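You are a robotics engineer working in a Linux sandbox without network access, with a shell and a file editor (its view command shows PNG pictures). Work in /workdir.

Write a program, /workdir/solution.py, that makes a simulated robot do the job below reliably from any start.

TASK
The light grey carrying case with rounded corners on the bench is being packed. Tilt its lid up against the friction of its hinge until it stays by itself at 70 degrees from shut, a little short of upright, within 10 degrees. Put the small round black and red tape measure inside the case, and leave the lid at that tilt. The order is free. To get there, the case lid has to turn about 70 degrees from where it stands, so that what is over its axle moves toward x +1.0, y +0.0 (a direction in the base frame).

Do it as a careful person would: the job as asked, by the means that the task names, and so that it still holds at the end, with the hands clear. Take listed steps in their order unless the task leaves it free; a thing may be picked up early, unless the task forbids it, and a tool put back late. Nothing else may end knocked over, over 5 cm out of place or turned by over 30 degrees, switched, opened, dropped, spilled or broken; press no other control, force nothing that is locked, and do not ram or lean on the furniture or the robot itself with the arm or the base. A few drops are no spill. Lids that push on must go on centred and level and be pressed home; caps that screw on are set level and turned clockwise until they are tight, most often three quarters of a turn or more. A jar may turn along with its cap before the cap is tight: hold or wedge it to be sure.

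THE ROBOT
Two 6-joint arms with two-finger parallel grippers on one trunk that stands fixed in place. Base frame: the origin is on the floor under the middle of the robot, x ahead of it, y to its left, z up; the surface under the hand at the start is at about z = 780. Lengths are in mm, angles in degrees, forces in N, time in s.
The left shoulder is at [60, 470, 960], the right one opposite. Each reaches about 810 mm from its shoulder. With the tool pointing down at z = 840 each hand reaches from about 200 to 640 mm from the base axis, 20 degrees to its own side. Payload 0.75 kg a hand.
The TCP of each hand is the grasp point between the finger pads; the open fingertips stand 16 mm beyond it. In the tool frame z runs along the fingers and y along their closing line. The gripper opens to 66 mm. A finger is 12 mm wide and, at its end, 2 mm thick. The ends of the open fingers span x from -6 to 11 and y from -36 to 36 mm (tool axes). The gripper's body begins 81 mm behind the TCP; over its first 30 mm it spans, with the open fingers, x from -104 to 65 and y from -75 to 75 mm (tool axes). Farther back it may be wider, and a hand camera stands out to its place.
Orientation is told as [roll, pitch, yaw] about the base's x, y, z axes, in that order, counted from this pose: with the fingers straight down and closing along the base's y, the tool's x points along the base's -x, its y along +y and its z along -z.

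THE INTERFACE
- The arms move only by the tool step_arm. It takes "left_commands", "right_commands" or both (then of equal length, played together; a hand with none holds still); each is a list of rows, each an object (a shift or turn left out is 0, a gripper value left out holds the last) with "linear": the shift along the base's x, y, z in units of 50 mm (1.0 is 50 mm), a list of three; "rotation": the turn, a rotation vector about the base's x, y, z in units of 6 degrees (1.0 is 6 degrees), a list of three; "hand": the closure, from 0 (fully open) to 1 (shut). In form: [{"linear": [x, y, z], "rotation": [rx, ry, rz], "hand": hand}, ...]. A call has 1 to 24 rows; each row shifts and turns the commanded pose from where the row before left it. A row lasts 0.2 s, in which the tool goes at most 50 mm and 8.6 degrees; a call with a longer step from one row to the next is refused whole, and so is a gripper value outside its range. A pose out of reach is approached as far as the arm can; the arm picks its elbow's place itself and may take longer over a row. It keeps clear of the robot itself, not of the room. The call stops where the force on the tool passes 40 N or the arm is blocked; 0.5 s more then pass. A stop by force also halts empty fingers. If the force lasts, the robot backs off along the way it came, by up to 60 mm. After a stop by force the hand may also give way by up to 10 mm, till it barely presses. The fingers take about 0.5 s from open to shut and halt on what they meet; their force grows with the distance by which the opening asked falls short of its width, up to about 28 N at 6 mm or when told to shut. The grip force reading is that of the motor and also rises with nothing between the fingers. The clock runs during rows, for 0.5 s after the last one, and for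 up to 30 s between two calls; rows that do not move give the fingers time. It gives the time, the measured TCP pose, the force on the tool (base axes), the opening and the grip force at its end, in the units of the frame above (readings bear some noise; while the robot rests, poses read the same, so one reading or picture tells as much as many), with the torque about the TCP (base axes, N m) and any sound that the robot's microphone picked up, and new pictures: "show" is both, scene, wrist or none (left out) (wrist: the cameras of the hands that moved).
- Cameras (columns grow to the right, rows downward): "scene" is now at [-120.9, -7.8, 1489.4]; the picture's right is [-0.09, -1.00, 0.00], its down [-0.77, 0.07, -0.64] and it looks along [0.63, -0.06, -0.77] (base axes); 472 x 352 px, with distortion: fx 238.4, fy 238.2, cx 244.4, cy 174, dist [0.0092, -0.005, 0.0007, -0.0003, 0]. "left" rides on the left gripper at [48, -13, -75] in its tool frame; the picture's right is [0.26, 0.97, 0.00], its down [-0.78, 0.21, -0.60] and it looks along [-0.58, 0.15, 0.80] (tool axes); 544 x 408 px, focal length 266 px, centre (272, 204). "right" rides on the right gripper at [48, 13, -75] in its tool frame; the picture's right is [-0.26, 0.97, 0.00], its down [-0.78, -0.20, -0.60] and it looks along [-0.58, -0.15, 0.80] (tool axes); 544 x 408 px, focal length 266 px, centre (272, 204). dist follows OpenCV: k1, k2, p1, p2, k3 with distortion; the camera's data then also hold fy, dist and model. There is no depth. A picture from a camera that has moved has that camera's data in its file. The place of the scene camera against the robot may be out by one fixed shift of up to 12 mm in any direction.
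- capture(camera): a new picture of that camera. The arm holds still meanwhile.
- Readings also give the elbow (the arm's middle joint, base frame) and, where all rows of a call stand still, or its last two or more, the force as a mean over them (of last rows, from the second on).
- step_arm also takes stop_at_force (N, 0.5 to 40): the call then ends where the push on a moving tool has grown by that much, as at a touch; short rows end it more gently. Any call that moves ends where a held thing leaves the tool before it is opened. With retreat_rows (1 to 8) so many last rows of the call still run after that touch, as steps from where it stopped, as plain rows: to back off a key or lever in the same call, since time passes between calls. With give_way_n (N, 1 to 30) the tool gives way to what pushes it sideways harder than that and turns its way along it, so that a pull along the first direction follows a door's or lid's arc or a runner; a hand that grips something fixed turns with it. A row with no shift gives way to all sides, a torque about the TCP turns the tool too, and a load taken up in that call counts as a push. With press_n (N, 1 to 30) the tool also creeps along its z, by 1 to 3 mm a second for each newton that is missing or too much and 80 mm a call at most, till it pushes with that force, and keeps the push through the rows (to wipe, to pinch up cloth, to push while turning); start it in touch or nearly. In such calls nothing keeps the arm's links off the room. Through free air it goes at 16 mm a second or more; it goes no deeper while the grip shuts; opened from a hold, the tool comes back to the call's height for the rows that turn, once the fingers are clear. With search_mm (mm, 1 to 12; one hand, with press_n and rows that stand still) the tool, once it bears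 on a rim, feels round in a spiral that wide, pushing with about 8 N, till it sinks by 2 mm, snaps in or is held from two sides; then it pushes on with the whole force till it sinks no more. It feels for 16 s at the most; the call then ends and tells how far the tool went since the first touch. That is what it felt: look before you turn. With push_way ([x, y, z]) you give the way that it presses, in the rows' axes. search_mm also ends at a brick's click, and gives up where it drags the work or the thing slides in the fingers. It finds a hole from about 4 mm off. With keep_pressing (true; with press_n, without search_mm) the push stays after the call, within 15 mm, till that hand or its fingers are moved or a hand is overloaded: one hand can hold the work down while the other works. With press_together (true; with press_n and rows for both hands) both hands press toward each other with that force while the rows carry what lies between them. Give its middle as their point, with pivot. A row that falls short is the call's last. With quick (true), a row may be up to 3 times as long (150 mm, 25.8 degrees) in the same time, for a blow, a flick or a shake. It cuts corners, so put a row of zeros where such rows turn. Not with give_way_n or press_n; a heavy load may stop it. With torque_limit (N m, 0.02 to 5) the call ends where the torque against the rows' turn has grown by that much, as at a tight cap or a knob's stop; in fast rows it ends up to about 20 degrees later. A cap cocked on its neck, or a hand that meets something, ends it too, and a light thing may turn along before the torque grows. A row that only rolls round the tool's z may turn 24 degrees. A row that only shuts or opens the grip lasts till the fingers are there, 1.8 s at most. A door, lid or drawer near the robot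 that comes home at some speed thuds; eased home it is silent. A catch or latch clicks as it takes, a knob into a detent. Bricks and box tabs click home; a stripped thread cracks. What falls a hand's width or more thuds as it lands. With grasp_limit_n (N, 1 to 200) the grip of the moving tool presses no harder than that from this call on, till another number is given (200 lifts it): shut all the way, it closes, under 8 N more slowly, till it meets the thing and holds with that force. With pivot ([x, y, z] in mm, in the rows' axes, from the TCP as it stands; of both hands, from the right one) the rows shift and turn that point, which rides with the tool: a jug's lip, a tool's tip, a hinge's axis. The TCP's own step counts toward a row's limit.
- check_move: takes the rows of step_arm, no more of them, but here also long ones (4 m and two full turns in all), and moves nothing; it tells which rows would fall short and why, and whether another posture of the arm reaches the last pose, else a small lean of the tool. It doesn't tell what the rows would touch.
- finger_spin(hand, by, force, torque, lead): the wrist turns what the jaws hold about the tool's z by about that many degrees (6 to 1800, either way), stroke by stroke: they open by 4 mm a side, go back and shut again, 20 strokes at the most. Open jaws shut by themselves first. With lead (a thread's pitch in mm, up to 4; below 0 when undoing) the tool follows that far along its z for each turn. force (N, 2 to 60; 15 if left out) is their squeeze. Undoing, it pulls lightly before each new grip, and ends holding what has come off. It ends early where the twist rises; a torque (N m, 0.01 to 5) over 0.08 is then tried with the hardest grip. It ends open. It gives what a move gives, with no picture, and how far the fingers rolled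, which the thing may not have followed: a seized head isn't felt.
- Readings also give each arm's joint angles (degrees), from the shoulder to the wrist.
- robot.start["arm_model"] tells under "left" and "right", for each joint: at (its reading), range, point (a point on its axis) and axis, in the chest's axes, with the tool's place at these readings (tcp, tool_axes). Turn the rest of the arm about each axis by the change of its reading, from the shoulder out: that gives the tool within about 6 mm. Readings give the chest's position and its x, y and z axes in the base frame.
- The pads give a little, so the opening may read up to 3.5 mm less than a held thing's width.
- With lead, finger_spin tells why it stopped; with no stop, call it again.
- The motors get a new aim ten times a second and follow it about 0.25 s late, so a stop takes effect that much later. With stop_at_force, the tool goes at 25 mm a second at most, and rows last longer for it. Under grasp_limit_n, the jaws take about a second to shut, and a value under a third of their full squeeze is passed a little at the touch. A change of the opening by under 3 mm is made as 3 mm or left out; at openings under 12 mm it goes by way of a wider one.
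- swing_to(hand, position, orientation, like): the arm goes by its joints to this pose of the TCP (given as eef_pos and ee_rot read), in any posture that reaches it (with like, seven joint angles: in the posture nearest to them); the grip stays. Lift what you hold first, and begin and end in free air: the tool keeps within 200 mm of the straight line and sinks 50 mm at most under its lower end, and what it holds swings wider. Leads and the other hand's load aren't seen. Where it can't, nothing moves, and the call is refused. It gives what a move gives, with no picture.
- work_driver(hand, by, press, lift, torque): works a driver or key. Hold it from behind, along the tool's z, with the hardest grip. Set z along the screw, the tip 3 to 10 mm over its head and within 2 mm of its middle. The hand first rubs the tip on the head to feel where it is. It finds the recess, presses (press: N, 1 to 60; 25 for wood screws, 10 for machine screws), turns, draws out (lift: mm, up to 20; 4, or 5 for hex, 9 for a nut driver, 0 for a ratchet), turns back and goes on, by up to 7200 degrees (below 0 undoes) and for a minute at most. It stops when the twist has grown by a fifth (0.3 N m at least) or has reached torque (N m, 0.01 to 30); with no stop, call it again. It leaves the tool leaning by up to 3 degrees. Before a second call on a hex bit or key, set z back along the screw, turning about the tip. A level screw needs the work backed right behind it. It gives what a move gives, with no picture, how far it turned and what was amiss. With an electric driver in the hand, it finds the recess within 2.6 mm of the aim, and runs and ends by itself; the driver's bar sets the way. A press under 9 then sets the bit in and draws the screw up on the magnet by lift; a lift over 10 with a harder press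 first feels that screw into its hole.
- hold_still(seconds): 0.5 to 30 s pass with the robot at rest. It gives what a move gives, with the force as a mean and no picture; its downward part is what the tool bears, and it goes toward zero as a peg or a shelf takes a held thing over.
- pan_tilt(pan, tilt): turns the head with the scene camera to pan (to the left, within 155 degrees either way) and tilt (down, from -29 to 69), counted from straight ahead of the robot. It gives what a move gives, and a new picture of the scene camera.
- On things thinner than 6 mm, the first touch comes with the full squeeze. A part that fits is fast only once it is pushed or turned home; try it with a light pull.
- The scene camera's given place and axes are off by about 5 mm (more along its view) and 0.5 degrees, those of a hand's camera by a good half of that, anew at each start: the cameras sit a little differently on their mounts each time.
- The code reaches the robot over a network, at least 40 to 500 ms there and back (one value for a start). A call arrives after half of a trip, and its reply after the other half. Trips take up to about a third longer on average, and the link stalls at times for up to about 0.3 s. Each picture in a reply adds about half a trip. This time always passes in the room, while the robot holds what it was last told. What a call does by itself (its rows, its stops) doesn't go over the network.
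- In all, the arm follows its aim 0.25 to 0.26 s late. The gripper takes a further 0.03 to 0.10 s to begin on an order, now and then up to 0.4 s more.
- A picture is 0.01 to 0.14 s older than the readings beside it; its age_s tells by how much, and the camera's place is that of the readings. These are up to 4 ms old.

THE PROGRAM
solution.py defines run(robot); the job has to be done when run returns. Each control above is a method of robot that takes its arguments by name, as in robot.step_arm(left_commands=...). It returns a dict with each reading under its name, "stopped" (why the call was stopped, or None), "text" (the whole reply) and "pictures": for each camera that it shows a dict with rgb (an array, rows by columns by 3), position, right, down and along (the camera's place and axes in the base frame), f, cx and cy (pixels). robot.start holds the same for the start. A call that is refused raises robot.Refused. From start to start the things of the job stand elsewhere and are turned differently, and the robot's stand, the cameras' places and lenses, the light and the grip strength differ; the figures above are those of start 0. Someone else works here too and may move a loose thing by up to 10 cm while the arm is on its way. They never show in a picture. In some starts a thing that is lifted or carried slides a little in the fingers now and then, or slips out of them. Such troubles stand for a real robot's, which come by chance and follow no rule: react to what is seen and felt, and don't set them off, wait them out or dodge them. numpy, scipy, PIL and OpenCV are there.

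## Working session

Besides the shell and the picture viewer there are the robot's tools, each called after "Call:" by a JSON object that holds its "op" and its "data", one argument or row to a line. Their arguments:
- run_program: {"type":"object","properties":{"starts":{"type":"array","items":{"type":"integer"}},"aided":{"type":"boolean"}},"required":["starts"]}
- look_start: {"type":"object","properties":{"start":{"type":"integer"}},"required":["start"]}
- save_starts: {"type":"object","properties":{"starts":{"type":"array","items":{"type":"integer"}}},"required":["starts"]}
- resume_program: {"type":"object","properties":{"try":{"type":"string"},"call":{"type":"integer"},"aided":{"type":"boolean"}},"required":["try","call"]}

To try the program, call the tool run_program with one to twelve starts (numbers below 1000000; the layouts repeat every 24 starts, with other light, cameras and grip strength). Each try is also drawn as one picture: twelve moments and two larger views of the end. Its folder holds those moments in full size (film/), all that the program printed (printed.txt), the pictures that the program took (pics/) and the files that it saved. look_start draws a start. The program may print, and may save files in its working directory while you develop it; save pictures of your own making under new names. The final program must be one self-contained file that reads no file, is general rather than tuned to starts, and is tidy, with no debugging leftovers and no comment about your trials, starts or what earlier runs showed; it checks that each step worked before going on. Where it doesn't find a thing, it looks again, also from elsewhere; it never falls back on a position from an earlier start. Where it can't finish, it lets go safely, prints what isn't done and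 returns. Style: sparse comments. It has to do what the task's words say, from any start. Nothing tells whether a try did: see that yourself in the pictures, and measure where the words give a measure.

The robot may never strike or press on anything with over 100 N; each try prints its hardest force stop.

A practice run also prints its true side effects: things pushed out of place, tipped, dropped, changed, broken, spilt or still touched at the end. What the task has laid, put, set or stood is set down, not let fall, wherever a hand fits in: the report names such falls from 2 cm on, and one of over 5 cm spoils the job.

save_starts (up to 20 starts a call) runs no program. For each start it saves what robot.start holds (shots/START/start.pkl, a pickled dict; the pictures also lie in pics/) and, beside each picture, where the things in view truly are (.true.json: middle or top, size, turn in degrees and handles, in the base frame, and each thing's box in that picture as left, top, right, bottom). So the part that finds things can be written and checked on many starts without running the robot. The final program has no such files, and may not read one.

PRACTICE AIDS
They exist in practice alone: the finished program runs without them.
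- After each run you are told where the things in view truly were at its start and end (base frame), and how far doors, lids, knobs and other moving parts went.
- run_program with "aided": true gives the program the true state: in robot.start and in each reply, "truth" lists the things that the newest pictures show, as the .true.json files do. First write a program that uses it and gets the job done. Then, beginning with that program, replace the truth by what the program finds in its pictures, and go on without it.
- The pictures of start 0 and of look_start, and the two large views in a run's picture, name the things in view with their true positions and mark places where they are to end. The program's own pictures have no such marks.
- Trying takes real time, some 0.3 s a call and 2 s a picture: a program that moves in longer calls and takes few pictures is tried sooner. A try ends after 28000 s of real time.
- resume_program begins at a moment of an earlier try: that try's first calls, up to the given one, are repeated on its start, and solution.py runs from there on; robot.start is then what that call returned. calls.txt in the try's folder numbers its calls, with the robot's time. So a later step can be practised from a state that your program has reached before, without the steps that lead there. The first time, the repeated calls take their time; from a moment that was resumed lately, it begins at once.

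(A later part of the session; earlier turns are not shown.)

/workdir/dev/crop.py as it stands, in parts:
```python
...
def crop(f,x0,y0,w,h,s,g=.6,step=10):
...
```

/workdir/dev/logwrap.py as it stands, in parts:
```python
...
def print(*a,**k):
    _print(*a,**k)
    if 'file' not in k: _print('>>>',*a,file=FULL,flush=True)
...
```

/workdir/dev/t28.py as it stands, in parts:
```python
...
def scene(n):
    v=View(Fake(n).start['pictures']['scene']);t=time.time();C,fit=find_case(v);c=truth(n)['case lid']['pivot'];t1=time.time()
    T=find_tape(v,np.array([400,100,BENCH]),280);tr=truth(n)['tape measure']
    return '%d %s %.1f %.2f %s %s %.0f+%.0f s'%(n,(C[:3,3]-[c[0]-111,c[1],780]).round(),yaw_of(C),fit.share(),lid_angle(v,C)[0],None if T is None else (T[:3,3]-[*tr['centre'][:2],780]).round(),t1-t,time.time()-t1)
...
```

Call:
{"op": "run_program", "data": {
  "starts": [20016,20041,20066,20091,20116,20141,20166,20191,20216,20241,20266,20291]
}}

```text
start 20016: the program ran to its end; ended at 141 s after 72 calls; force stops 0; side effects: none; picture: runs/046_start20016/film.png
truly, at the start (base frame, mm): case lid middle [492.0, -90.0, 894.0], turned to -0.0 degrees (shut 0.0, open 105.0); tape measure middle [337.0, 144.0, 795.0], turned -155.0 degrees; regulator lead middle [370.0, 407.0, 782.0]; receiver module middle [371.0, 368.0, 784.0], turned 120.0 degrees; antistatic bag middle [431.0, 540.0, 786.0], turned 180.0 degrees; antistatic bag middle [460.0, 497.0, 788.0], turned 180.0 degrees; grey carrying case middle [483.0, -90.0, 824.0], turned 0.0 degrees; voltage regulator middle [447.0, 376.0, 784.0], turned 160.0 degrees; receiver lead middle [365.0, 302.0, 782.0]
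truly, at the end (base frame, mm): case lid middle [598.0, -89.0, 982.0], turned to 71.2 degrees (shut 0.0, open 105.0); tape measure middle [475.0, -15.0, 801.0], turned 180.0 degrees; grey carrying case top [498.0, -89.0, 786.0], turned 0.0 degrees; receiver module middle [371.0, 368.0, 784.0], turned 120.0 degrees; regulator lead middle [370.0, 407.0, 782.0]; receiver lead middle [365.0, 302.0, 782.0]; voltage regulator middle [447.0, 376.0, 784.0], turned 160.0 degrees; three-way socket wrench middle [439.0, 316.0, 788.0], turned 112.0 degrees; antistatic bag middle [460.0, 497.0, 788.0], turned 180.0 degrees; silver hex driver middle [462.0, 234.0, 790.0], turned -14.0 degrees; antistatic bag middle [431.0, 540.0, 786.0], turned 180.0 degrees; battery strap middle [338.0, 196.0, 781.0], its own corners [[381.0, 177.0, 781.0], [306.0, 229.0, 781.0], [296.0, 217.0, 779.0], [371.0, 165.0, 781.0]], 100% lying open
truly, parts that move: case lid turns from 0 (shut) to 105 (open) degrees: -0 at the start, -0 to 71.2 on the way, 71.2 at the end
Done: the tape measure is in the case and the lid stands at 72 degrees.

start 20041: the program ran to its end; ended at 159 s after 71 calls; force stops 0; side effects: none; picture: runs/046_start20041/film.png
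truly, at the start (base frame, mm): case lid middle [542.0, -40.0, 894.0], turned to -0.0 degrees (shut 0.0, open 105.0); tape measure middle [392.0, 182.0, 795.0], turned 168.0 degrees; regulator lead middle [420.0, 458.0, 782.0]; receiver module middle [420.0, 418.0, 784.0], turned 120.0 degrees; receiver lead middle [414.0, 352.0, 782.0]; voltage regulator middle [497.0, 426.0, 784.0], turned 160.0 degrees
truly, at the end (base frame, mm): case lid middle [646.0, -39.0, 982.0], turned to 70.1 degrees (shut 0.0, open 105.0); tape measure middle [523.0, 32.0, 801.0], turned -121.0 degrees; grey carrying case top [548.0, -36.0, 786.0], turned -1.0 degrees; receiver module middle [420.0, 418.0, 784.0], turned 120.0 degrees; receiver lead middle [414.0, 352.0, 782.0]; regulator lead middle [420.0, 458.0, 782.0]; battery strap middle [388.0, 246.0, 781.0], its own corners [[431.0, 227.0, 781.0], [356.0, 279.0, 781.0], [346.0, 267.0, 779.0], [421.0, 215.0, 781.0]], 100% lying open; silver hex driver middle [512.0, 285.0, 790.0], turned -14.0 degrees; three-way socket wrench middle [489.0, 366.0, 788.0], turned 112.0 degrees; voltage regulator middle [497.0, 426.0, 784.0], turned 160.0 degrees; servo lead middle [523.0, 353.0, 782.0]; antistatic bag middle [510.0, 547.0, 788.0], turned 180.0 degrees
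truly, parts that move: case lid turns from 0 (shut) to 105 (open) degrees: -0 at the start, -0 to 70.1 on the way, 70.1 at the end
Done: the tape measure is in the case and the lid stands at 70 degrees.

start 20066: the program ran to its end; ended at 234 s after 100 calls; force stops 0; side effects: none; picture: runs/046_start20066/film.png
truly, at the start (base frame, mm): case lid middle [492.0, -90.0, 894.0], turned to -0.0 degrees (shut 0.0, open 105.0); tape measure middle [394.0, 144.0, 796.0], turned 116.0 degrees; regulator lead middle [370.0, 407.0, 782.0]; receiver module middle [371.0, 368.0, 784.0], turned 120.0 degrees; antistatic bag middle [431.0, 540.0, 786.0], turned 180.0 degrees; antistatic bag middle [460.0, 497.0, 788.0], turned 180.0 degrees; voltage regulator middle [447.0, 376.0, 784.0], turned 160.0 degrees; receiver lead middle [365.0, 302.0, 782.0]
truly, at the end (base frame, mm): case lid middle [601.0, -89.0, 982.0], turned to 71.9 degrees (shut 0.0, open 105.0); tape measure middle [478.0, -25.0, 801.0], turned 137.0 degrees; grey carrying case top [499.0, -88.0, 786.0], turned 0.0 degrees; receiver module middle [371.0, 368.0, 784.0], turned 120.0 degrees; regulator lead middle [370.0, 407.0, 782.0]; receiver lead middle [365.0, 302.0, 782.0]; voltage regulator middle [447.0, 376.0, 784.0], turned 160.0 degrees; three-way socket wrench middle [439.0, 316.0, 788.0], turned 112.0 degrees; silver hex driver middle [462.0, 234.0, 790.0], turned -14.0 degrees; antistatic bag middle [460.0, 497.0, 788.0], turned 180.0 degrees; antistatic bag middle [431.0, 540.0, 786.0], turned 180.0 degrees; battery strap middle [337.0, 196.0, 781.0], its own corners [[381.0, 177.0, 781.0], [305.0, 228.0, 781.0], [295.0, 216.0, 779.0], [370.0, 165.0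, 781.0]], 100% lying open
truly, parts that move: case lid turns from 0 (shut) to 105 (open) degrees: -0 at the start, -0 to 72 on the way, 71.9 at the end
Trouble: the left arm: stopped in row 6 (left hand): the held thing left the tool; the commanded pose is now the measured one
Done: the tape measure is in the case and the lid stands at 73 degrees.

start 20091: the program ran to its end; ended at 164 s after 72 calls; force stops 0; side effects: none; picture: runs/046_start20091/film.png
truly, at the start (base frame, mm): case lid middle [492.0, -90.0, 894.0], turned to -0.0 degrees (shut 0.0, open 105.0); tape measure middle [345.0, 135.0, 795.0], turned -148.0 degrees; regulator lead middle [370.0, 408.0, 782.0]; receiver module middle [370.0, 368.0, 784.0], turned 120.0 degrees; antistatic bag middle [431.0, 540.0, 786.0], turned 180.0 degrees; antistatic bag middle [460.0, 497.0, 788.0], turned 180.0 degrees; voltage regulator middle [447.0, 376.0, 784.0], turned 160.0 degrees; grey carrying case middle [483.0, -90.0, 824.0], turned 0.0 degrees; receiver lead middle [364.0, 302.0, 782.0]
truly, at the end (base frame, mm): case lid middle [596.0, -88.0, 981.0], turned to 69.4 degrees (shut 0.0, open 105.0); tape measure middle [481.0, -13.0, 801.0], turned 179.0 degrees; grey carrying case top [500.0, -86.0, 786.0], turned -2.0 degrees; receiver module middle [370.0, 368.0, 784.0], turned 120.0 degrees; regulator lead middle [370.0, 408.0, 782.0]; receiver lead middle [364.0, 302.0, 782.0]; voltage regulator middle [447.0, 376.0, 784.0], turned 160.0 degrees; three-way socket wrench middle [439.0, 316.0, 788.0], turned 112.0 degrees; antistatic bag middle [460.0, 497.0, 788.0], turned 180.0 degrees; silver hex driver middle [462.0, 235.0, 790.0], turned -14.0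 degrees; antistatic bag middle [431.0, 540.0, 786.0], turned 180.0 degrees; servo lead middle [473.0, 303.0, 782.0]; battery strap middle [338.0, 196.0, 781.0], its own corners [[381.0, 177.0, 781.0], [306.0, 229.0, 781.0], [296.0, 217.0, 779.0], [371.0, 165.0, 781.0]], 100% lying open
truly, parts that move: case lid turns from 0 (shut) to 105 (open) degrees: -0 at the start, -0 to 69.4 on the way, 69.4 at the end
Done: the tape measure is in the case and the lid stands at 70 degrees.

start 20116: the program ran to its end; ended at 142 s after 72 calls; force stops 0; side effects: none; picture: runs/046_start20116/film.png
truly, at the start (base frame, mm): case lid middle [492.0, -40.0, 894.0], turned to -0.0 degrees (shut 0.0, open 105.0); tape measure middle [359.0, 186.0, 796.0], turned 129.0 degrees; regulator lead middle [370.0, 458.0, 782.0]; receiver module middle [370.0, 418.0, 784.0], turned 120.0 degrees; receiver lead middle [364.0, 352.0, 782.0]; voltage regulator middle [447.0, 426.0, 784.0], turned 160.0 degrees; antistatic bag middle [460.0, 547.0, 788.0], turned 180.0 degrees; three-way socket wrench middle [439.0, 366.0, 788.0], turned 112.0 degrees; antistatic bag middle [431.0, 590.0, 786.0], turned 180.0 degrees; silver hex driver middle [462.0, 285.0, 790.0], turned -14.0 degrees; servo lead middle [473.0, 353.0, 782.0]; battery strap middle [338.0, 246.0, 781.0], its own corners [[381.0, 227.0, 781.0], [306.0, 279.0, 781.0], [296.0, 267.0, 779.0], [371.0, 215.0, 780.0]], 100% lying open
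truly, at the end (base frame, mm): case lid middle [598.0, -39.0, 982.0], turned to 71.4 degrees (shut 0.0, open 105.0); tape measure middle [469.0, 30.0, 801.0], turned -137.0 degrees; grey carrying case top [498.0, -38.0, 786.0], turned 0.0 degrees; receiver module middle [370.0, 418.0, 784.0], turned 120.0 degrees; receiver lead middle [364.0, 352.0, 782.0]; regulator lead middle [370.0, 458.0, 782.0]; three-way socket wrench middle [439.0, 366.0, 788.0], turned 112.0 degrees; silver hex driver middle [462.0, 285.0, 790.0], turned -14.0 degrees; voltage regulator middle [447.0, 426.0, 784.0], turned 160.0 degrees; battery strap middle [338.0, 246.0, 781.0], its own corners [[381.0, 227.0, 781.0], [306.0, 279.0, 781.0], [296.0, 267.0, 779.0], [371.0, 215.0, 781.0]], 100% lying open; servo lead middle [473.0, 353.0, 782.0]; antistatic bag middle [460.0, 547.0, 788.0], turned 180.0 degrees; antistatic bag middle [431.0, 590.0, 786.0], turned 180.0 degrees
truly, parts that move: case lid turns from 0 (shut) to 105 (open) degrees: -0 at the start, -0 to 71.4 on the way, 71.4 at the end
Done: the tape measure is in the case and the lid stands at 72 degrees.

start 20141: the program ran to its end; ended at 138 s after 70 calls; force stops 0; side effects: none; picture: runs/046_start20141/film.png
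truly, at the start (base frame, mm): case lid middle [492.0, -90.0, 894.0], turned to -0.0 degrees (shut 0.0, open 105.0); tape measure middle [382.0, 128.0, 795.0], turned 111.0 degrees; regulator lead middle [370.0, 407.0, 782.0]; receiver module middle [371.0, 368.0, 784.0], turned 120.0 degrees; antistatic bag middle [431.0, 540.0, 786.0], turned 180.0 degrees; antistatic bag middle [460.0, 497.0, 788.0], turned 180.0 degrees; grey carrying case middle [483.0, -90.0, 824.0], turned 0.0 degrees; voltage regulator middle [447.0, 376.0, 784.0], turned 160.0 degrees; receiver lead middle [365.0, 302.0, 782.0]
truly, at the end (base frame, mm): case lid middle [599.0, -89.0, 982.0], turned to 70.8 degrees (shut 0.0, open 105.0); tape measure middle [478.0, -18.0, 801.0], turned 46.0 degrees; grey carrying case top [499.0, -87.0, 786.0], turned -1.0 degrees; receiver module middle [371.0, 368.0, 784.0], turned 120.0 degrees; regulator lead middle [370.0, 407.0, 782.0]; receiver lead middle [365.0, 302.0, 782.0]; three-way socket wrench middle [439.0, 316.0, 788.0], turned 112.0 degrees; antistatic bag middle [460.0, 497.0, 788.0], turned 180.0 degrees; silver hex driver middle [462.0, 234.0, 790.0], turned -14.0 degrees; antistatic bag middle [431.0, 540.0, 786.0], turned 180.0 degrees; battery strap middle [338.0, 196.0, 781.0], its own corners [[381.0, 177.0, 781.0], [306.0, 229.0, 781.0], [296.0, 217.0, 779.0], [371.0, 165.0, 781.0]], 100% lying open
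truly, parts that move: case lid turns from 0 (shut) to 105 (open) degrees: -0 at the start, -0 to 70.9 on the way, 70.8 at the end
Done: the tape measure is in the case and the lid stands at 71 degrees.

start 20166: the program ran to its end; ended at 149 s after 71 calls; force stops 0; side effects: none; picture: runs/046_start20166/film.png
truly, at the start (base frame, mm): case lid middle [492.0, -90.0, 894.0], turned to -0.0 degrees (shut 0.0, open 105.0); tape measure middle [421.0, 126.0, 796.0], turned -76.0 degrees; regulator lead middle [370.0, 408.0, 782.0]; receiver module middle [370.0, 368.0, 784.0], turned 120.0 degrees; antistatic bag middle [431.0, 540.0, 786.0], turned 180.0 degrees; antistatic bag middle [460.0, 497.0, 788.0], turned 180.0 degrees; grey carrying case middle [483.0, -90.0, 824.0], turned 0.0 degrees; voltage regulator middle [447.0, 376.0, 784.0], turned 160.0 degrees; receiver lead middle [364.0, 302.0, 782.0]
truly, at the end (base frame, mm): case lid middle [597.0, -89.0, 982.0], turned to 71.7 degrees (shut 0.0, open 105.0); tape measure middle [472.0, -24.0, 801.0], turned -125.0 degrees; grey carrying case top [496.0, -88.0, 786.0], turned -1.0 degrees; receiver module middle [370.0, 368.0, 784.0], turned 120.0 degrees; regulator lead middle [370.0, 408.0, 782.0]; receiver lead middle [364.0, 302.0, 782.0]; voltage regulator middle [447.0, 376.0, 784.0], turned 160.0 degrees; three-way socket wrench middle [439.0, 316.0, 788.0], turned 112.0 degrees; antistatic bag middle [460.0, 497.0, 788.0], turned 180.0 degrees; silver hex driver middle [462.0, 235.0, 790.0], turned -14.0 degrees; antistatic bag middle [431.0, 540.0, 786.0], turned 180.0 degrees; servo lead middle [473.0, 303.0, 782.0]; battery strap middle [338.0, 196.0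, 781.0], its own corners [[381.0, 177.0, 781.0], [306.0, 229.0, 781.0], [296.0, 217.0, 779.0], [371.0, 165.0, 781.0]], 100% lying open
truly, parts that move: case lid turns from 0 (shut) to 105 (open) degrees: -0 at the start, -0 to 71.8 on the way, 71.7 at the end
Done: the tape measure is in the case and the lid stands at 73 degrees.

start 20191: the program ran to its end; ended at 151 s after 81 calls; force stops 0; side effects: none; picture: runs/046_start20191/film.png
truly, at the start (base frame, mm): case lid middle [492.0, -40.0, 894.0], turned to -0.0 degrees (shut 0.0, open 105.0); tape measure middle [398.0, 186.0, 795.0], turned -126.0 degrees; battery strap middle [338.0, 246.0, 781.0], its own corners [[381.0, 227.0, 781.0], [306.0, 279.0, 781.0], [296.0, 267.0, 779.0], [371.0, 215.0, 781.0]], 100% lying open
truly, at the end (base frame, mm): case lid middle [598.0, -39.0, 982.0], turned to 72.2 degrees (shut 0.0, open 105.0); tape measure middle [467.0, 32.0, 801.0], turned -65.0 degrees; grey carrying case top [496.0, -39.0, 786.0], turned 0.0 degrees; receiver module middle [370.0, 418.0, 784.0], turned 120.0 degrees; receiver lead middle [364.0, 352.0, 782.0]; regulator lead middle [370.0, 458.0, 782.0]; three-way socket wrench middle [439.0, 366.0, 788.0], turned 112.0 degrees; silver hex driver middle [462.0, 285.0, 790.0], turned -14.0 degrees; voltage regulator middle [447.0, 426.0, 784.0], turned 160.0 degrees; battery strap middle [338.0, 246.0, 781.0], its own corners [[381.0, 227.0, 781.0], [306.0, 279.0, 781.0], [296.0, 267.0, 779.0], [371.0, 215.0, 781.0]], 100% lying open; antistatic bag middle [460.0, 547.0, 788.0], turned 180.0 degrees; antistatic bag middle [431.0, 590.0, 786.0], turned 180.0 degrees
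truly, parts that move: case lid turns from 0 (shut) to 105 (open) degrees: -0 at the start, -0 to 72.2 on the way, 72.2 at the end
Done: the tape measure is in the case and the lid stands at 73 degrees.

start 20216: the program ran to its end; ended at 143 s after 72 calls; force stops 0; side effects: none; picture: runs/046_start20216/film.png
truly, at the start (base frame, mm): case lid middle [492.0, -90.0, 894.0], turned to -0.0 degrees (shut 0.0, open 105.0); tape measure middle [375.0, 141.0, 796.0], turned 115.0 degrees; regulator lead middle [370.0, 407.0, 782.0]; receiver module middle [371.0, 368.0, 784.0], turned 120.0 degrees; antistatic bag middle [431.0, 540.0, 786.0], turned 180.0 degrees; antistatic bag middle [460.0, 497.0, 788.0], turned 180.0 degrees; grey carrying case middle [483.0, -90.0, 824.0], turned 0.0 degrees; voltage regulator middle [447.0, 376.0, 784.0], turned 160.0 degrees; receiver lead middle [365.0, 302.0, 782.0]
truly, at the end (base frame, mm): case lid middle [596.0, -88.0, 981.0], turned to 69.3 degrees (shut 0.0, open 105.0); tape measure middle [479.0, -16.0, 801.0], turned 45.0 degrees; grey carrying case top [499.0, -87.0, 786.0], turned -1.0 degrees; receiver module middle [371.0, 368.0, 784.0], turned 120.0 degrees; regulator lead middle [370.0, 407.0, 782.0]; receiver lead middle [365.0, 302.0, 782.0]; voltage regulator middle [447.0, 376.0, 784.0], turned 160.0 degrees; three-way socket wrench middle [439.0, 316.0, 788.0], turned 112.0 degrees; antistatic bag middle [460.0, 497.0, 788.0], turned 180.0 degrees; silver hex driver middle [462.0, 234.0, 790.0], turned -14.0 degrees; antistatic bag middle [431.0, 540.0, 786.0], turned 180.0 degrees; servo lead middle [473.0, 303.0, 782.0]; battery strap middle [338.0, 196.0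, 781.0], its own corners [[381.0, 177.0, 781.0], [307.0, 228.0, 781.0], [296.0, 217.0, 779.0], [371.0, 165.0, 781.0]], 100% lying open
truly, parts that move: case lid turns from 0 (shut) to 105 (open) degrees: -0 at the start, -0 to 69.4 on the way, 69.3 at the end
Done: the tape measure is in the case and the lid stands at 70 degrees.

start 20241: the program ran to its end; ended at 193 s after 106 calls; force stops 0; side effects: none; picture: runs/046_start20241/film.png
truly, at the start (base frame, mm): case lid middle [492.0, -90.0, 894.0], turned to -0.0 degrees (shut 0.0, open 105.0); tape measure middle [366.0, 154.0, 796.0], turned 175.0 degrees; regulator lead middle [370.0, 407.0, 782.0]; receiver module middle [371.0, 368.0, 784.0], turned 120.0 degrees; antistatic bag middle [431.0, 540.0, 786.0], turned 180.0 degrees; antistatic bag middle [460.0, 497.0, 788.0], turned 180.0 degrees; voltage regulator middle [447.0, 376.0, 784.0], turned 160.0 degrees; grey carrying case middle [483.0, -90.0, 824.0], turned 0.0 degrees; receiver lead middle [365.0, 302.0, 782.0]
truly, at the end (base frame, mm): case lid middle [598.0, -89.0, 982.0], turned to 70.0 degrees (shut 0.0, open 105.0); tape measure middle [478.0, -15.0, 801.0], turned 161.0 degrees; grey carrying case top [500.0, -87.0, 786.0], turned -1.0 degrees; receiver module middle [371.0, 368.0, 784.0], turned 120.0 degrees; regulator lead middle [370.0, 407.0, 782.0]; receiver lead middle [365.0, 302.0, 782.0]; voltage regulator middle [447.0, 376.0, 784.0], turned 160.0 degrees; three-way socket wrench middle [439.0, 316.0, 788.0], turned 112.0 degrees; antistatic bag middle [460.0, 497.0, 788.0], turned 180.0 degrees; silver hex driver middle [462.0, 234.0, 790.0], turned -14.0 degrees; antistatic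 bag middle [431.0, 540.0, 786.0], turned 180.0 degrees; battery strap middle [338.0, 196.0, 781.0], its own corners [[381.0, 177.0, 781.0], [306.0, 228.0, 781.0], [296.0, 217.0, 779.0], [371.0, 165.0, 781.0]], 100% lying open
truly, parts that move: case lid turns from 0 (shut) to 105 (open) degrees: -0 at the start, -0 to 70 on the way, 70 at the end
Trouble: the left arm: stopped in row 5 (left hand): the held thing left the tool; the commanded pose is now the measured one
Done: the tape measure is in the case and the lid stands at 70 degrees.

start 20266: the program ran to its end; ended at 147 s after 72 calls; force stops 0; side effects: none; picture: runs/046_start20266/film.png
truly, at the start (base frame, mm): case lid middle [492.0, -90.0, 894.0], turned to -0.0 degrees (shut 0.0, open 105.0); tape measure middle [365.0, 139.0, 796.0], turned 13.0 degrees; regulator lead middle [370.0, 407.0, 782.0]; receiver module middle [371.0, 368.0, 784.0], turned 120.0 degrees; antistatic bag middle [431.0, 540.0, 786.0], turned 180.0 degrees; antistatic bag middle [460.0, 497.0, 788.0], turned 180.0 degrees; grey carrying case middle [483.0, -90.0, 824.0], turned 0.0 degrees; voltage regulator middle [447.0, 376.0, 784.0], turned 160.0 degrees; receiver lead middle [365.0, 302.0, 782.0]
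truly, at the end (base frame, mm): case lid middle [599.0, -89.0, 982.0], turned to 70.3 degrees (shut 0.0, open 105.0); tape measure middle [480.0, -16.0, 801.0], turned -23.0 degrees; grey carrying case top [500.0, -87.0, 786.0], turned -1.0 degrees; receiver module middle [371.0, 368.0, 784.0], turned 120.0 degrees; regulator lead middle [370.0, 407.0, 782.0]; receiver lead middle [365.0, 302.0, 782.0]; voltage regulator middle [447.0, 376.0, 784.0], turned 160.0 degrees; three-way socket wrench middle [439.0, 316.0, 788.0], turned 112.0 degrees; antistatic bag middle [460.0, 497.0, 788.0], turned 180.0 degrees; silver hex driver middle [462.0, 234.0, 790.0], turned -14.0 degrees; antistatic bag middle [431.0, 540.0, 786.0], turned 180.0 degrees; battery strap middle [338.0, 196.0, 781.0], its own corners [[381.0, 177.0, 781.0], [306.0, 229.0, 781.0], [296.0, 217.0, 779.0], [371.0, 165.0, 781.0]], 100% lying open
truly, parts that move: case lid turns from 0 (shut) to 105 (open) degrees: -0 at the start, -0 to 70.3 on the way, 70.3 at the end
Done: the tape measure is in the case and the lid stands at 71 degrees.

start 20291: the program ran to its end; ended at 146 s after 74 calls; force stops 0; side effects: none; picture: runs/046_start20291/film.png
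truly, at the start (base frame, mm): case lid middle [542.0, -40.0, 894.0], turned to -0.0 degrees (shut 0.0, open 105.0); tape measure middle [436.0, 166.0, 795.0], turned -92.0 degrees; regulator lead middle [420.0, 458.0, 782.0]; receiver module middle [420.0, 418.0, 784.0], turned 120.0 degrees; receiver lead middle [414.0, 352.0, 782.0]; voltage regulator middle [497.0, 426.0, 784.0], turned 160.0 degrees; antistatic bag middle [481.0, 590.0, 786.0], turned 180.0 degrees; antistatic bag middle [510.0, 547.0, 788.0], turned 180.0 degrees; three-way socket wrench middle [489.0, 366.0, 788.0], turned 112.0 degrees; silver hex driver middle [512.0, 285.0, 790.0], turned -14.0 degrees; battery strap middle [388.0, 246.0, 781.0], its own corners [[431.0, 227.0, 781.0], [356.0, 279.0, 781.0], [346.0, 267.0, 779.0], [421.0, 215.0, 781.0]], 100% lying open
truly, at the end (base frame, mm): case lid middle [645.0, -39.0, 982.0], turned to 70.0 degrees (shut 0.0, open 105.0); tape measure middle [520.0, 30.0, 801.0], turned -63.0 degrees; grey carrying case top [548.0, -36.0, 786.0], turned -1.0 degrees; receiver module middle [420.0, 418.0, 784.0], turned 120.0 degrees; receiver lead middle [414.0, 352.0, 782.0]; regulator lead middle [420.0, 458.0, 782.0]; battery strap middle [388.0, 246.0, 781.0], its own corners [[431.0, 227.0, 781.0], [356.0, 279.0, 781.0], [346.0, 267.0, 779.0], [421.0, 215.0, 781.0]], 100% lying open; silver hex driver middle [512.0, 285.0, 790.0], turned -14.0 degrees; three-way socket wrench middle [489.0, 366.0, 788.0], turned 112.0 degrees; voltage regulator middle [497.0, 426.0, 784.0], turned 160.0 degrees
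truly, parts that move: case lid turns from 0 (shut) to 105 (open) degrees: -0 at the start, -0 to 70.1 on the way, 70 at the end
Done: the tape measure is in the case and the lid stands at 70 degrees.
```

Call:
{"op": "run_program", "data": {
  "starts": [20316,20341,20366,20391,20416,20441,20466,20491,20516,20541,20566,20591]
}}

```text
start 20316: the program ran to its end; ended at 150 s after 74 calls; force stops 0; side effects: none; picture: runs/047_start20316/film.png
truly, at the start (base frame, mm): case lid middle [492.0, -90.0, 894.0], turned to -0.0 degrees (shut 0.0, open 105.0); tape measure middle [367.0, 156.0, 796.0], turned 2.0 degrees; regulator lead middle [370.0, 408.0, 782.0]; receiver module middle [370.0, 368.0, 784.0], turned 120.0 degrees; antistatic bag middle [431.0, 540.0, 786.0], turned 180.0 degrees; antistatic bag middle [460.0, 497.0, 788.0], turned 180.0 degrees; voltage regulator middle [447.0, 376.0, 784.0], turned 160.0 degrees; receiver lead middle [364.0, 302.0, 782.0]; grey carrying case middle [483.0, -90.0, 824.0], turned 0.0 degrees
truly, at the end (base frame, mm): case lid middle [599.0, -89.0, 982.0], turned to 71.8 degrees (shut 0.0, open 105.0); tape measure middle [478.0, -15.0, 801.0], turned -16.0 degrees; grey carrying case top [498.0, -88.0, 786.0], turned -1.0 degrees; receiver module middle [370.0, 368.0, 784.0], turned 120.0 degrees; regulator lead middle [370.0, 408.0, 782.0]; receiver lead middle [364.0, 302.0, 782.0]; voltage regulator middle [447.0, 376.0, 784.0], turned 160.0 degrees; three-way socket wrench middle [439.0, 316.0, 788.0], turned 112.0 degrees; antistatic bag middle [460.0, 497.0, 788.0], turned 180.0 degrees; silver hex driver middle [462.0, 235.0, 790.0], turned -14.0 degrees; antistatic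 bag middle [431.0, 540.0, 786.0], turned 180.0 degrees; battery strap middle [338.0, 196.0, 781.0], its own corners [[381.0, 177.0, 781.0], [306.0, 229.0, 781.0], [296.0, 217.0, 779.0], [371.0, 165.0, 781.0]], 100% lying open
truly, parts that move: case lid turns from 0 (shut) to 105 (open) degrees: -0 at the start, -0 to 71.8 on the way, 71.8 at the end
Done: the tape measure is in the case and the lid stands at 72 degrees.

start 20341: the program ran to its end; ended at 153 s after 73 calls; force stops 0; side effects: none; picture: runs/047_start20341/film.png
truly, at the start (base frame, mm): case lid middle [492.0, -40.0, 894.0], turned to -0.0 degrees (shut 0.0, open 105.0); tape measure middle [389.0, 169.0, 795.0], turned -12.0 degrees; battery strap middle [338.0, 246.0, 781.0], its own corners [[381.0, 227.0, 781.0], [306.0, 279.0, 781.0], [296.0, 267.0, 779.0], [371.0, 215.0, 781.0]], 100% lying open; grey carrying case middle [483.0, -40.0, 824.0], turned 0.0 degrees
truly, at the end (base frame, mm): case lid middle [597.0, -39.0, 982.0], turned to 71.2 degrees (shut 0.0, open 105.0); tape measure middle [464.0, 24.0, 801.0], turned 61.0 degrees; grey carrying case top [497.0, -37.0, 786.0], turned -1.0 degrees; receiver module middle [370.0, 418.0, 784.0], turned 120.0 degrees; receiver lead middle [364.0, 352.0, 782.0]; regulator lead middle [370.0, 458.0, 782.0]; three-way socket wrench middle [439.0, 366.0, 788.0], turned 112.0 degrees; silver hex driver middle [462.0, 285.0, 790.0], turned -14.0 degrees; voltage regulator middle [447.0, 426.0, 784.0], turned 160.0 degrees; battery strap middle [338.0, 246.0, 781.0], its own corners [[381.0, 227.0, 781.0], [306.0, 279.0, 781.0], [296.0, 267.0, 779.0], [371.0, 215.0, 781.0]], 100% lying open;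 antistatic bag middle [460.0, 547.0, 788.0], turned 180.0 degrees; antistatic bag middle [431.0, 590.0, 786.0], turned 180.0 degrees; rubber bung middle [479.0, 232.0, 784.0], turned -180.0 degrees
truly, parts that move: case lid turns from 0 (shut) to 105 (open) degrees: -0 at the start, -0 to 71.3 on the way, 71.2 at the end
Done: the tape measure is in the case and the lid stands at 72 degrees.

start 20366: the program ran to its end; ended at 171 s after 80 calls; force stops 0; side effects: none; picture: runs/047_start20366/film.png
truly, at the start (base frame, mm): case lid middle [492.0, -40.0, 894.0], turned to -0.0 degrees (shut 0.0, open 105.0); tape measure middle [354.0, 175.0, 795.0], turned -63.0 degrees; battery strap middle [338.0, 246.0, 781.0], its own corners [[381.0, 227.0, 781.0], [306.0, 279.0, 781.0], [296.0, 267.0, 779.0], [371.0, 215.0, 781.0]], 100% lying open
truly, at the end (base frame, mm): case lid middle [597.0, -39.0, 982.0], turned to 70.6 degrees (shut 0.0, open 105.0); tape measure middle [463.0, 25.0, 801.0], turned -46.0 degrees; grey carrying case top [499.0, -38.0, 786.0], turned -1.0 degrees; receiver module middle [371.0, 418.0, 784.0], turned 120.0 degrees; receiver lead middle [365.0, 352.0, 782.0]; regulator lead middle [370.0, 457.0, 782.0]; three-way socket wrench middle [439.0, 366.0, 788.0], turned 112.0 degrees; voltage regulator middle [447.0, 426.0, 784.0], turned 160.0 degrees; silver hex driver middle [462.0, 284.0, 790.0], turned -14.0 degrees; battery strap middle [338.0, 246.0, 781.0], its own corners [[381.0, 227.0, 781.0], [306.0, 279.0, 781.0], [296.0, 267.0, 779.0], [371.0, 215.0, 781.0]], 100% lying open; antistatic bag middle [460.0, 547.0, 788.0], turned 180.0 degrees; antistatic bag middle [431.0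, 590.0, 786.0], turned 180.0 degrees
truly, parts that move: case lid turns from 0 (shut) to 105 (open) degrees: -0 at the start, -0 to 70.6 on the way, 70.6 at the end
Done: the tape measure is in the case and the lid stands at 71 degrees.

start 20391: the program ran to its end; ended at 148 s after 80 calls; force stops 0; side effects: none; picture: runs/047_start20391/film.png
truly, at the start (base frame, mm): case lid middle [492.0, -90.0, 894.0], turned to -0.0 degrees (shut 0.0, open 105.0); tape measure middle [386.0, 143.0, 796.0], turned 28.0 degrees; regulator lead middle [370.0, 407.0, 782.0]; receiver module middle [371.0, 368.0, 784.0], turned 120.0 degrees; antistatic bag middle [431.0, 540.0, 786.0], turned 180.0 degrees; antistatic bag middle [460.0, 497.0, 788.0], turned 180.0 degrees; grey carrying case middle [483.0, -90.0, 824.0], turned 0.0 degrees; voltage regulator middle [447.0, 376.0, 784.0], turned 160.0 degrees; receiver lead middle [365.0, 302.0, 782.0]
truly, at the end (base frame, mm): case lid middle [597.0, -89.0, 982.0], turned to 70.8 degrees (shut 0.0, open 105.0); tape measure middle [472.0, -20.0, 801.0], turned -2.0 degrees; grey carrying case top [497.0, -88.0, 786.0], turned -1.0 degrees; receiver module middle [371.0, 368.0, 784.0], turned 120.0 degrees; regulator lead middle [370.0, 407.0, 782.0]; receiver lead middle [365.0, 302.0, 782.0]; voltage regulator middle [447.0, 376.0, 784.0], turned 160.0 degrees; three-way socket wrench middle [439.0, 316.0, 788.0], turned 112.0 degrees; antistatic bag middle [460.0, 497.0, 788.0], turned 180.0 degrees; silver hex driver middle [462.0, 234.0, 790.0], turned -14.0 degrees; antistatic bag middle [431.0, 540.0, 786.0], turned 180.0 degrees; servo lead middle [473.0, 303.0, 782.0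]; battery strap middle [338.0, 196.0, 781.0], its own corners [[381.0, 177.0, 781.0], [306.0, 229.0, 781.0], [296.0, 217.0, 779.0], [371.0, 165.0, 781.0]], 100% lying open
truly, parts that move: case lid turns from 0 (shut) to 105 (open) degrees: -0 at the start, -0 to 70.8 on the way, 70.8 at the end
Done: the tape measure is in the case and the lid stands at 71 degrees.

start 20416: the program ran to its end; ended at 171 s after 76 calls; force stops 0; side effects: none; picture: runs/047_start20416/film.png
truly, at the start (base frame, mm): case lid middle [492.0, -90.0, 894.0], turned to -0.0 degrees (shut 0.0, open 105.0); tape measure middle [357.0, 126.0, 795.0], turned 158.0 degrees; regulator lead middle [370.0, 407.0, 782.0]; receiver module middle [371.0, 368.0, 784.0], turned 120.0 degrees; grey carrying case middle [483.0, -90.0, 824.0], turned 0.0 degrees; antistatic bag middle [431.0, 540.0, 786.0], turned 180.0 degrees; antistatic bag middle [460.0, 497.0, 788.0], turned 180.0 degrees; voltage regulator middle [447.0, 376.0, 784.0], turned 160.0 degrees; receiver lead middle [365.0, 302.0, 782.0]
truly, at the end (base frame, mm): case lid middle [598.0, -89.0, 982.0], turned to 71.0 degrees (shut 0.0, open 105.0); tape measure middle [479.0, -16.0, 801.0], turned 157.0 degrees; grey carrying case top [499.0, -87.0, 786.0], turned -1.0 degrees; receiver module middle [371.0, 368.0, 784.0], turned 120.0 degrees; regulator lead middle [370.0, 407.0, 782.0]; receiver lead middle [365.0, 302.0, 782.0]; voltage regulator middle [447.0, 376.0, 784.0], turned 160.0 degrees; three-way socket wrench middle [439.0, 316.0, 788.0], turned 112.0 degrees; silver hex driver middle [462.0, 234.0, 790.0], turned -14.0 degrees; antistatic bag middle [460.0, 497.0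, 788.0], turned 180.0 degrees; battery strap middle [338.0, 196.0, 781.0], its own corners [[381.0, 177.0, 781.0], [306.0, 229.0, 781.0], [296.0, 217.0, 779.0], [371.0, 165.0, 781.0]], 100% lying open; antistatic bag middle [431.0, 540.0, 786.0], turned 180.0 degrees
truly, parts that move: case lid turns from 0 (shut) to 105 (open) degrees: -0 at the start, -0 to 71 on the way, 71 at the end
Done: the tape measure is in the case and the lid stands at 72 degrees.

start 20441: the program ran to its end; ended at 253 s after 112 calls; force stops 0; side effects: none; picture: runs/047_start20441/film.png
truly, at the start (base frame, mm): case lid middle [492.0, -40.0, 894.0], turned to -0.0 degrees (shut 0.0, open 105.0); tape measure middle [364.0, 172.0, 795.0], turned 154.0 degrees; regulator lead middle [370.0, 457.0, 782.0]; receiver module middle [371.0, 418.0, 784.0], turned 120.0 degrees; receiver lead middle [365.0, 352.0, 782.0]; voltage regulator middle [447.0, 426.0, 784.0], turned 160.0 degrees; antistatic bag middle [460.0, 547.0, 788.0], turned 180.0 degrees; three-way socket wrench middle [439.0, 366.0, 788.0], turned 112.0 degrees; antistatic bag middle [431.0, 590.0, 786.0], turned 180.0 degrees; silver hex driver middle [462.0, 284.0, 790.0], turned -14.0 degrees
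truly, at the end (base frame, mm): case lid middle [595.0, -39.0, 982.0], turned to 70.7 degrees (shut 0.0, open 105.0); tape measure middle [463.0, 25.0, 801.0], turned -121.0 degrees; grey carrying case top [496.0, -38.0, 786.0], turned -1.0 degrees; receiver module middle [371.0, 418.0, 784.0], turned 120.0 degrees; receiver lead middle [365.0, 352.0, 782.0]; regulator lead middle [370.0, 457.0, 782.0]; three-way socket wrench middle [439.0, 366.0, 788.0], turned 112.0 degrees; silver hex driver middle [462.0, 284.0, 790.0], turned -14.0 degrees; voltage regulator middle [447.0, 426.0, 784.0], turned 160.0 degrees; battery strap middle [338.0, 246.0, 781.0], its own corners [[381.0, 227.0, 781.0], [306.0, 279.0, 781.0], [296.0, 267.0, 779.0], [371.0, 215.0, 781.0]], 100% lying open; antistatic bag middle [460.0, 547.0, 788.0], turned 180.0 degrees; antistatic bag middle [431.0, 590.0, 786.0], turned 180.0 degrees; rubber bung middle [479.0, 232.0, 784.0], turned 180.0 degrees
truly, parts that move: case lid turns from 0 (shut) to 105 (open) degrees: -0 at the start, -0 to 70.8 on the way, 70.7 at the end
Trouble: the tape measure slid in the fingers
Done: the tape measure is in the case and the lid stands at 71 degrees.

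start 20466: the program ran to its end; ended at 136 s after 69 calls; force stops 0; side effects: none; picture: runs/047_start20466/film.png
truly, at the start (base frame, mm): case lid middle [492.0, -90.0, 894.0], turned to -0.0 degrees (shut 0.0, open 105.0); tape measure middle [420.0, 126.0, 796.0], turned -85.0 degrees; regulator lead middle [370.0, 407.0, 782.0]; receiver module middle [371.0, 368.0, 784.0], turned 120.0 degrees; antistatic bag middle [431.0, 540.0, 786.0], turned 180.0 degrees; antistatic bag middle [460.0, 497.0, 788.0], turned 180.0 degrees; grey carrying case middle [483.0, -90.0, 824.0], turned 0.0 degrees; voltage regulator middle [447.0, 376.0, 784.0], turned 160.0 degrees; receiver lead middle [365.0, 302.0, 782.0]
truly, at the end (base frame, mm): case lid middle [596.0, -89.0, 982.0], turned to 70.9 degrees (shut 0.0, open 105.0); tape measure middle [477.0, -20.0, 801.0], turned -132.0 degrees; grey carrying case top [497.0, -88.0, 786.0], turned -1.0 degrees; receiver module middle [371.0, 368.0, 784.0], turned 120.0 degrees; regulator lead middle [370.0, 407.0, 782.0]; receiver lead middle [365.0, 302.0, 782.0]; voltage regulator middle [447.0, 376.0, 784.0], turned 160.0 degrees; three-way socket wrench middle [439.0, 316.0, 788.0], turned 112.0 degrees; antistatic bag middle [460.0, 497.0, 788.0], turned 180.0 degrees; silver hex driver middle [462.0, 234.0, 790.0], turned -14.0 degrees; antistatic bag middle [431.0, 540.0, 786.0], turned 180.0 degrees; battery strap middle [338.0, 196.0, 781.0], its own corners [[381.0, 177.0, 781.0], [306.0, 229.0, 781.0], [296.0, 217.0, 779.0], [371.0, 165.0, 781.0]], 100% lying open
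truly, parts that move: case lid turns from 0 (shut) to 105 (open) degrees: -0 at the start, -0 to 70.9 on the way, 70.9 at the end
Done: the tape measure is in the case and the lid stands at 71 degrees.

start 20491: the program ran to its end; ended at 239 s after 128 calls; force stops 0; side effects: none; picture: runs/047_start20491/film.png
truly, at the start (base frame, mm): case lid middle [492.0, -40.0, 894.0], turned to -0.0 degrees (shut 0.0, open 105.0); tape measure middle [343.0, 191.0, 795.0], turned -44.0 degrees; regulator lead middle [370.0, 458.0, 782.0]; receiver module middle [370.0, 418.0, 784.0], turned 120.0 degrees; receiver lead middle [364.0, 352.0, 782.0]; voltage regulator middle [447.0, 426.0, 784.0], turned 160.0 degrees; antistatic bag middle [460.0, 547.0, 788.0], turned 180.0 degrees; three-way socket wrench middle [439.0, 366.0, 788.0], turned 112.0 degrees; antistatic bag middle [431.0, 590.0, 786.0], turned 180.0 degrees; silver hex driver middle [462.0, 285.0, 790.0], turned -14.0 degrees; servo lead middle [473.0, 353.0, 782.0]; battery strap middle [338.0, 246.0, 781.0], its own corners [[381.0, 227.0, 781.0], [306.0, 279.0, 781.0], [296.0, 267.0, 779.0], [371.0, 215.0, 781.0]], 100% lying open
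truly, at the end (base frame, mm): case lid middle [598.0, -39.0, 982.0], turned to 71.4 degrees (shut 0.0, open 105.0); tape measure middle [470.0, 27.0, 801.0], turned 38.0 degrees; grey carrying case top [498.0, -37.0, 786.0], turned -1.0 degrees; receiver module middle [370.0, 418.0, 784.0], turned 120.0 degrees; receiver lead middle [364.0, 352.0, 782.0]; regulator lead middle [370.0, 458.0, 782.0]; three-way socket wrench middle [439.0, 366.0, 788.0], turned 112.0 degrees; silver hex driver middle [462.0, 285.0, 790.0], turned -14.0 degrees; voltage regulator middle [447.0, 426.0, 784.0], turned 160.0 degrees; battery strap middle [338.0, 248.0, 781.0], its own corners [[382.0, 231.0, 781.0], [304.0, 278.0, 781.0], [295.0, 266.0, 779.0], [372.0, 218.0, 781.0]], 100% lying open; servo lead middle [473.0, 353.0, 782.0]; antistatic bag middle [460.0, 547.0, 788.0], turned 180.0 degrees; antistatic bag middle [431.0, 590.0, 786.0], turned 180.0 degrees; rubber bung middle [479.0, 232.0, 784.0], turned -180.0 degrees
truly, parts that move: case lid turns from 0 (shut) to 105 (open) degrees: -0 at the start, -0 to 71.4 on the way, 71.4 at the end
Trouble: the left arm: stopped in row 5 (left hand): the held thing left the tool; the commanded pose is now the measured one
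Trouble: the left arm: stopped in row 7 (left hand): the held thing left the tool; the commanded pose is now the measured one
Done: the tape measure is in the case and the lid stands at 72 degrees.

start 20516: the program ran to its end; ended at 153 s after 75 calls; force stops 0; side effects: none; picture: runs/047_start20516/film.png
truly, at the start (base frame, mm): case lid middle [492.0, -40.0, 894.0], turned to -0.0 degrees (shut 0.0, open 105.0); tape measure middle [343.0, 195.0, 795.0], turned 17.0 degrees; regulator lead middle [370.0, 457.0, 782.0]; receiver module middle [371.0, 418.0, 784.0], turned 120.0 degrees; receiver lead middle [365.0, 352.0, 782.0]; voltage regulator middle [447.0, 426.0, 784.0], turned 160.0 degrees; antistatic bag middle [460.0, 547.0, 788.0], turned 180.0 degrees; three-way socket wrench middle [439.0, 366.0, 788.0], turned 112.0 degrees; antistatic bag middle [431.0, 590.0, 786.0], turned 180.0 degrees; grey carrying case middle [483.0, -40.0, 824.0], turned 0.0 degrees; silver hex driver middle [462.0, 284.0, 790.0], turned -14.0 degrees
truly, at the end (base frame, mm): case lid middle [599.0, -39.0, 982.0], turned to 71.8 degrees (shut 0.0, open 105.0); tape measure middle [466.0, 26.0, 801.0], turned 72.0 degrees; grey carrying case top [498.0, -39.0, 786.0], turned 0.0 degrees; receiver module middle [371.0, 418.0, 784.0], turned 120.0 degrees; receiver lead middle [365.0, 352.0, 782.0]; regulator lead middle [370.0, 457.0, 782.0]; three-way socket wrench middle [439.0, 366.0, 788.0], turned 112.0 degrees; silver hex driver middle [462.0, 284.0, 790.0], turned -14.0 degrees; voltage regulator middle [447.0, 426.0, 784.0], turned 160.0 degrees; battery strap middle [339.0, 247.0, 781.0], its own corners [[383.0, 229.0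, 782.0], [306.0, 278.0, 781.0], [296.0, 266.0, 779.0], [373.0, 217.0, 781.0]], 100% lying open; servo lead middle [474.0, 353.0, 782.0]; antistatic bag middle [460.0, 547.0, 788.0], turned 180.0 degrees; antistatic bag middle [431.0, 590.0, 786.0], turned 180.0 degrees; rubber bung middle [479.0, 232.0, 784.0], turned 180.0 degrees
truly, parts that move: case lid turns from 0 (shut) to 105 (open) degrees: -0 at the start, -0 to 71.8 on the way, 71.8 at the end
Done: the tape measure is in the case and the lid stands at 72 degrees.

start 20541: the program ran to its end; ended at 147 s after 76 calls; force stops 0; side effects: none; picture: runs/047_start20541/film.png
truly, at the start (base frame, mm): case lid middle [492.0, -40.0, 894.0], turned to -0.0 degrees (shut 0.0, open 105.0); tape measure middle [412.0, 174.0, 795.0], turned 40.0 degrees; regulator lead middle [370.0, 457.0, 782.0]; receiver module middle [371.0, 418.0, 784.0], turned 120.0 degrees; receiver lead middle [365.0, 352.0, 782.0]; voltage regulator middle [447.0, 426.0, 784.0], turned 160.0 degrees; antistatic bag middle [460.0, 547.0, 788.0], turned 180.0 degrees; three-way socket wrench middle [439.0, 366.0, 788.0], turned 112.0 degrees; antistatic bag middle [431.0, 590.0, 786.0], turned 180.0 degrees; grey carrying case middle [483.0, -40.0, 824.0], turned 0.0 degrees; silver hex driver middle [462.0, 284.0, 790.0], turned -14.0 degrees
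truly, at the end (base frame, mm): case lid middle [596.0, -39.0, 982.0], turned to 71.2 degrees (shut 0.0, open 105.0); tape measure middle [465.0, 23.0, 801.0], turned 90.0 degrees; grey carrying case top [496.0, -38.0, 786.0], turned -1.0 degrees; receiver module middle [371.0, 418.0, 784.0], turned 120.0 degrees; receiver lead middle [365.0, 352.0, 782.0]; regulator lead middle [370.0, 457.0, 782.0]; three-way socket wrench middle [439.0, 366.0, 788.0], turned 112.0 degrees; silver hex driver middle [462.0, 284.0, 790.0], turned -14.0 degrees; voltage regulator middle [447.0, 426.0, 784.0], turned 160.0 degrees; battery strap middle [338.0, 246.0, 781.0], its own corners [[381.0, 227.0, 781.0], [306.0, 279.0, 781.0], [296.0, 267.0, 779.0], [371.0, 215.0, 781.0]], 100% lying open; antistatic bag middle [460.0, 547.0, 788.0], turned 180.0 degrees; antistatic bag middle [431.0, 590.0, 786.0], turned 180.0 degrees; rubber bung middle [479.0, 232.0, 784.0], turned 180.0 degrees
truly, parts that move: case lid turns from 0 (shut) to 105 (open) degrees: -0 at the start, -0 to 71.2 on the way, 71.2 at the end
Done: the tape measure is in the case and the lid stands at 72 degrees.

start 20566: the program ran to its end; ended at 141 s after 75 calls; force stops 0; side effects: none; picture: runs/047_start20566/film.png
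truly, at the start (base frame, mm): case lid middle [492.0, -90.0, 894.0], turned to -0.0 degrees (shut 0.0, open 105.0); tape measure middle [342.0, 137.0, 795.0], turned 35.0 degrees; regulator lead middle [370.0, 408.0, 782.0]; receiver module middle [370.0, 368.0, 784.0], turned 120.0 degrees; antistatic bag middle [431.0, 540.0, 786.0], turned 180.0 degrees; antistatic bag middle [460.0, 497.0, 788.0], turned 180.0 degrees; voltage regulator middle [447.0, 376.0, 784.0], turned 160.0 degrees; receiver lead middle [364.0, 302.0, 782.0]; grey carrying case middle [483.0, -90.0, 824.0], turned 0.0 degrees
truly, at the end (base frame, mm): case lid middle [596.0, -89.0, 982.0], turned to 69.9 degrees (shut 0.0, open 105.0); tape measure middle [479.0, -24.0, 801.0], turned 6.0 degrees; grey carrying case top [499.0, -87.0, 786.0], turned -1.0 degrees; receiver module middle [370.0, 368.0, 784.0], turned 120.0 degrees; regulator lead middle [370.0, 408.0, 782.0]; receiver lead middle [364.0, 302.0, 782.0]; voltage regulator middle [447.0, 376.0, 784.0], turned 160.0 degrees; three-way socket wrench middle [439.0, 316.0, 788.0], turned 112.0 degrees; silver hex driver middle [462.0, 235.0, 790.0], turned -14.0 degrees; antistatic bag middle [460.0, 497.0, 788.0], turned 180.0 degrees; antistatic bag middle [431.0, 540.0, 786.0], turned 180.0 degrees; battery strap middle [338.0, 196.0, 781.0], its own corners [[381.0, 177.0, 781.0], [306.0, 229.0, 781.0], [296.0, 217.0, 779.0], [371.0, 165.0, 781.0]], 100% lying open
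truly, parts that move: case lid turns from 0 (shut) to 105 (open) degrees: -0 at the start, -0 to 70 on the way, 69.9 at the end
Done: the tape measure is in the case and the lid stands at 70 degrees.

start 20591: the program ran to its end; ended at 163 s after 76 calls; force stops 0; side effects: none; picture: runs/047_start20591/film.png
truly, at the start (base frame, mm): case lid middle [492.0, -40.0, 894.0], turned to -0.0 degrees (shut 0.0, open 105.0); tape measure middle [356.0, 176.0, 795.0], turned -73.0 degrees; battery strap middle [338.0, 246.0, 781.0], its own corners [[381.0, 227.0, 781.0], [306.0, 279.0, 781.0], [296.0, 267.0, 779.0], [371.0, 215.0, 781.0]], 100% lying open; grey carrying case middle [483.0, -40.0, 824.0], turned 0.0 degrees
truly, at the end (base frame, mm): case lid middle [597.0, -38.0, 982.0], turned to 69.8 degrees (shut 0.0, open 105.0); tape measure middle [468.0, 24.0, 801.0], turned -62.0 degrees; grey carrying case top [500.0, -36.0, 786.0], turned -2.0 degrees; receiver module middle [370.0, 418.0, 784.0], turned 120.0 degrees; receiver lead middle [364.0, 352.0, 782.0]; regulator lead middle [370.0, 458.0, 782.0]; three-way socket wrench middle [439.0, 366.0, 788.0], turned 112.0 degrees; voltage regulator middle [447.0, 426.0, 784.0], turned 160.0 degrees; silver hex driver middle [462.0, 285.0, 790.0], turned -14.0 degrees; battery strap middle [338.0, 246.0, 781.0], its own corners [[381.0, 227.0, 781.0], [306.0, 279.0, 781.0], [296.0, 267.0, 779.0], [371.0, 215.0, 781.0]], 100% lying open; antistatic bag middle [460.0, 547.0, 788.0], turned 180.0 degrees; antistatic bag middle [431.0, 590.0, 786.0], turned 180.0 degrees; rubber bung middle [479.0, 232.0, 784.0], turned -180.0 degrees
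truly, parts that move: case lid turns from 0 (shut) to 105 (open) degrees: -0 at the start, -0 to 69.9 on the way, 69.8 at the end
Done: the tape measure is in the case and the lid stands at 70 degrees.
```

```bash
cd /workdir && cmp solution.py runs/047_start20491/solution.py && cmp solution.py runs/046_start20016/solution.py && echo same; python3 - <<'E'
import glob,json
from PIL import Image
ims=[]
for r in ('046_start20066','046_start20241','047_start20491','047_start20441'):
    sc=sorted(glob.glob('runs/%s/pics/*_scene.png'%r))
    lf=sorted(glob.glob('runs/%s/pics/*_left.png'%r))
    a=Image.open(sc[-2]).crop((120,60,400,260)).resize((544,388))
    ims.append((a,Image.open(lf[-1])))
m=Image.new('RGB',(4*400,2*295))
for i,(a,b) in enumerate(ims):
    m.paste(a.resize((400,290)),(400*i,0));m.paste(b.resize((400,295)),(400*i,295))
m.save('dev/m0.png')
for f in sorted(glob.glob('shots/*/pics/*scene.true.json'))[:3]:
    d=json.load(open(f));d=d if isinstance(d,list) else d.get('things',d)
    print([ {k:t[k] for k in t if k in('name','centre','top','yaw')} for t in d if 'case' in t['name']])
E
```

```text
same
[{'name': 'case lid', 'centre': [492.0, -90.0, 894.0]}, {'name': 'grey carrying case', 'centre': [483.0, -90.0, 824.0], 'yaw': 0.0}]
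[{'name': 'case lid', 'centre': [542.0, -40.0, 894.0]}]
[{'name': 'case lid', 'centre': [492.0, -90.0, 894.0]}, {'name': 'grey carrying case', 'centre': [483.0, -90.0, 824.0], 'yaw': 0.0}]
```

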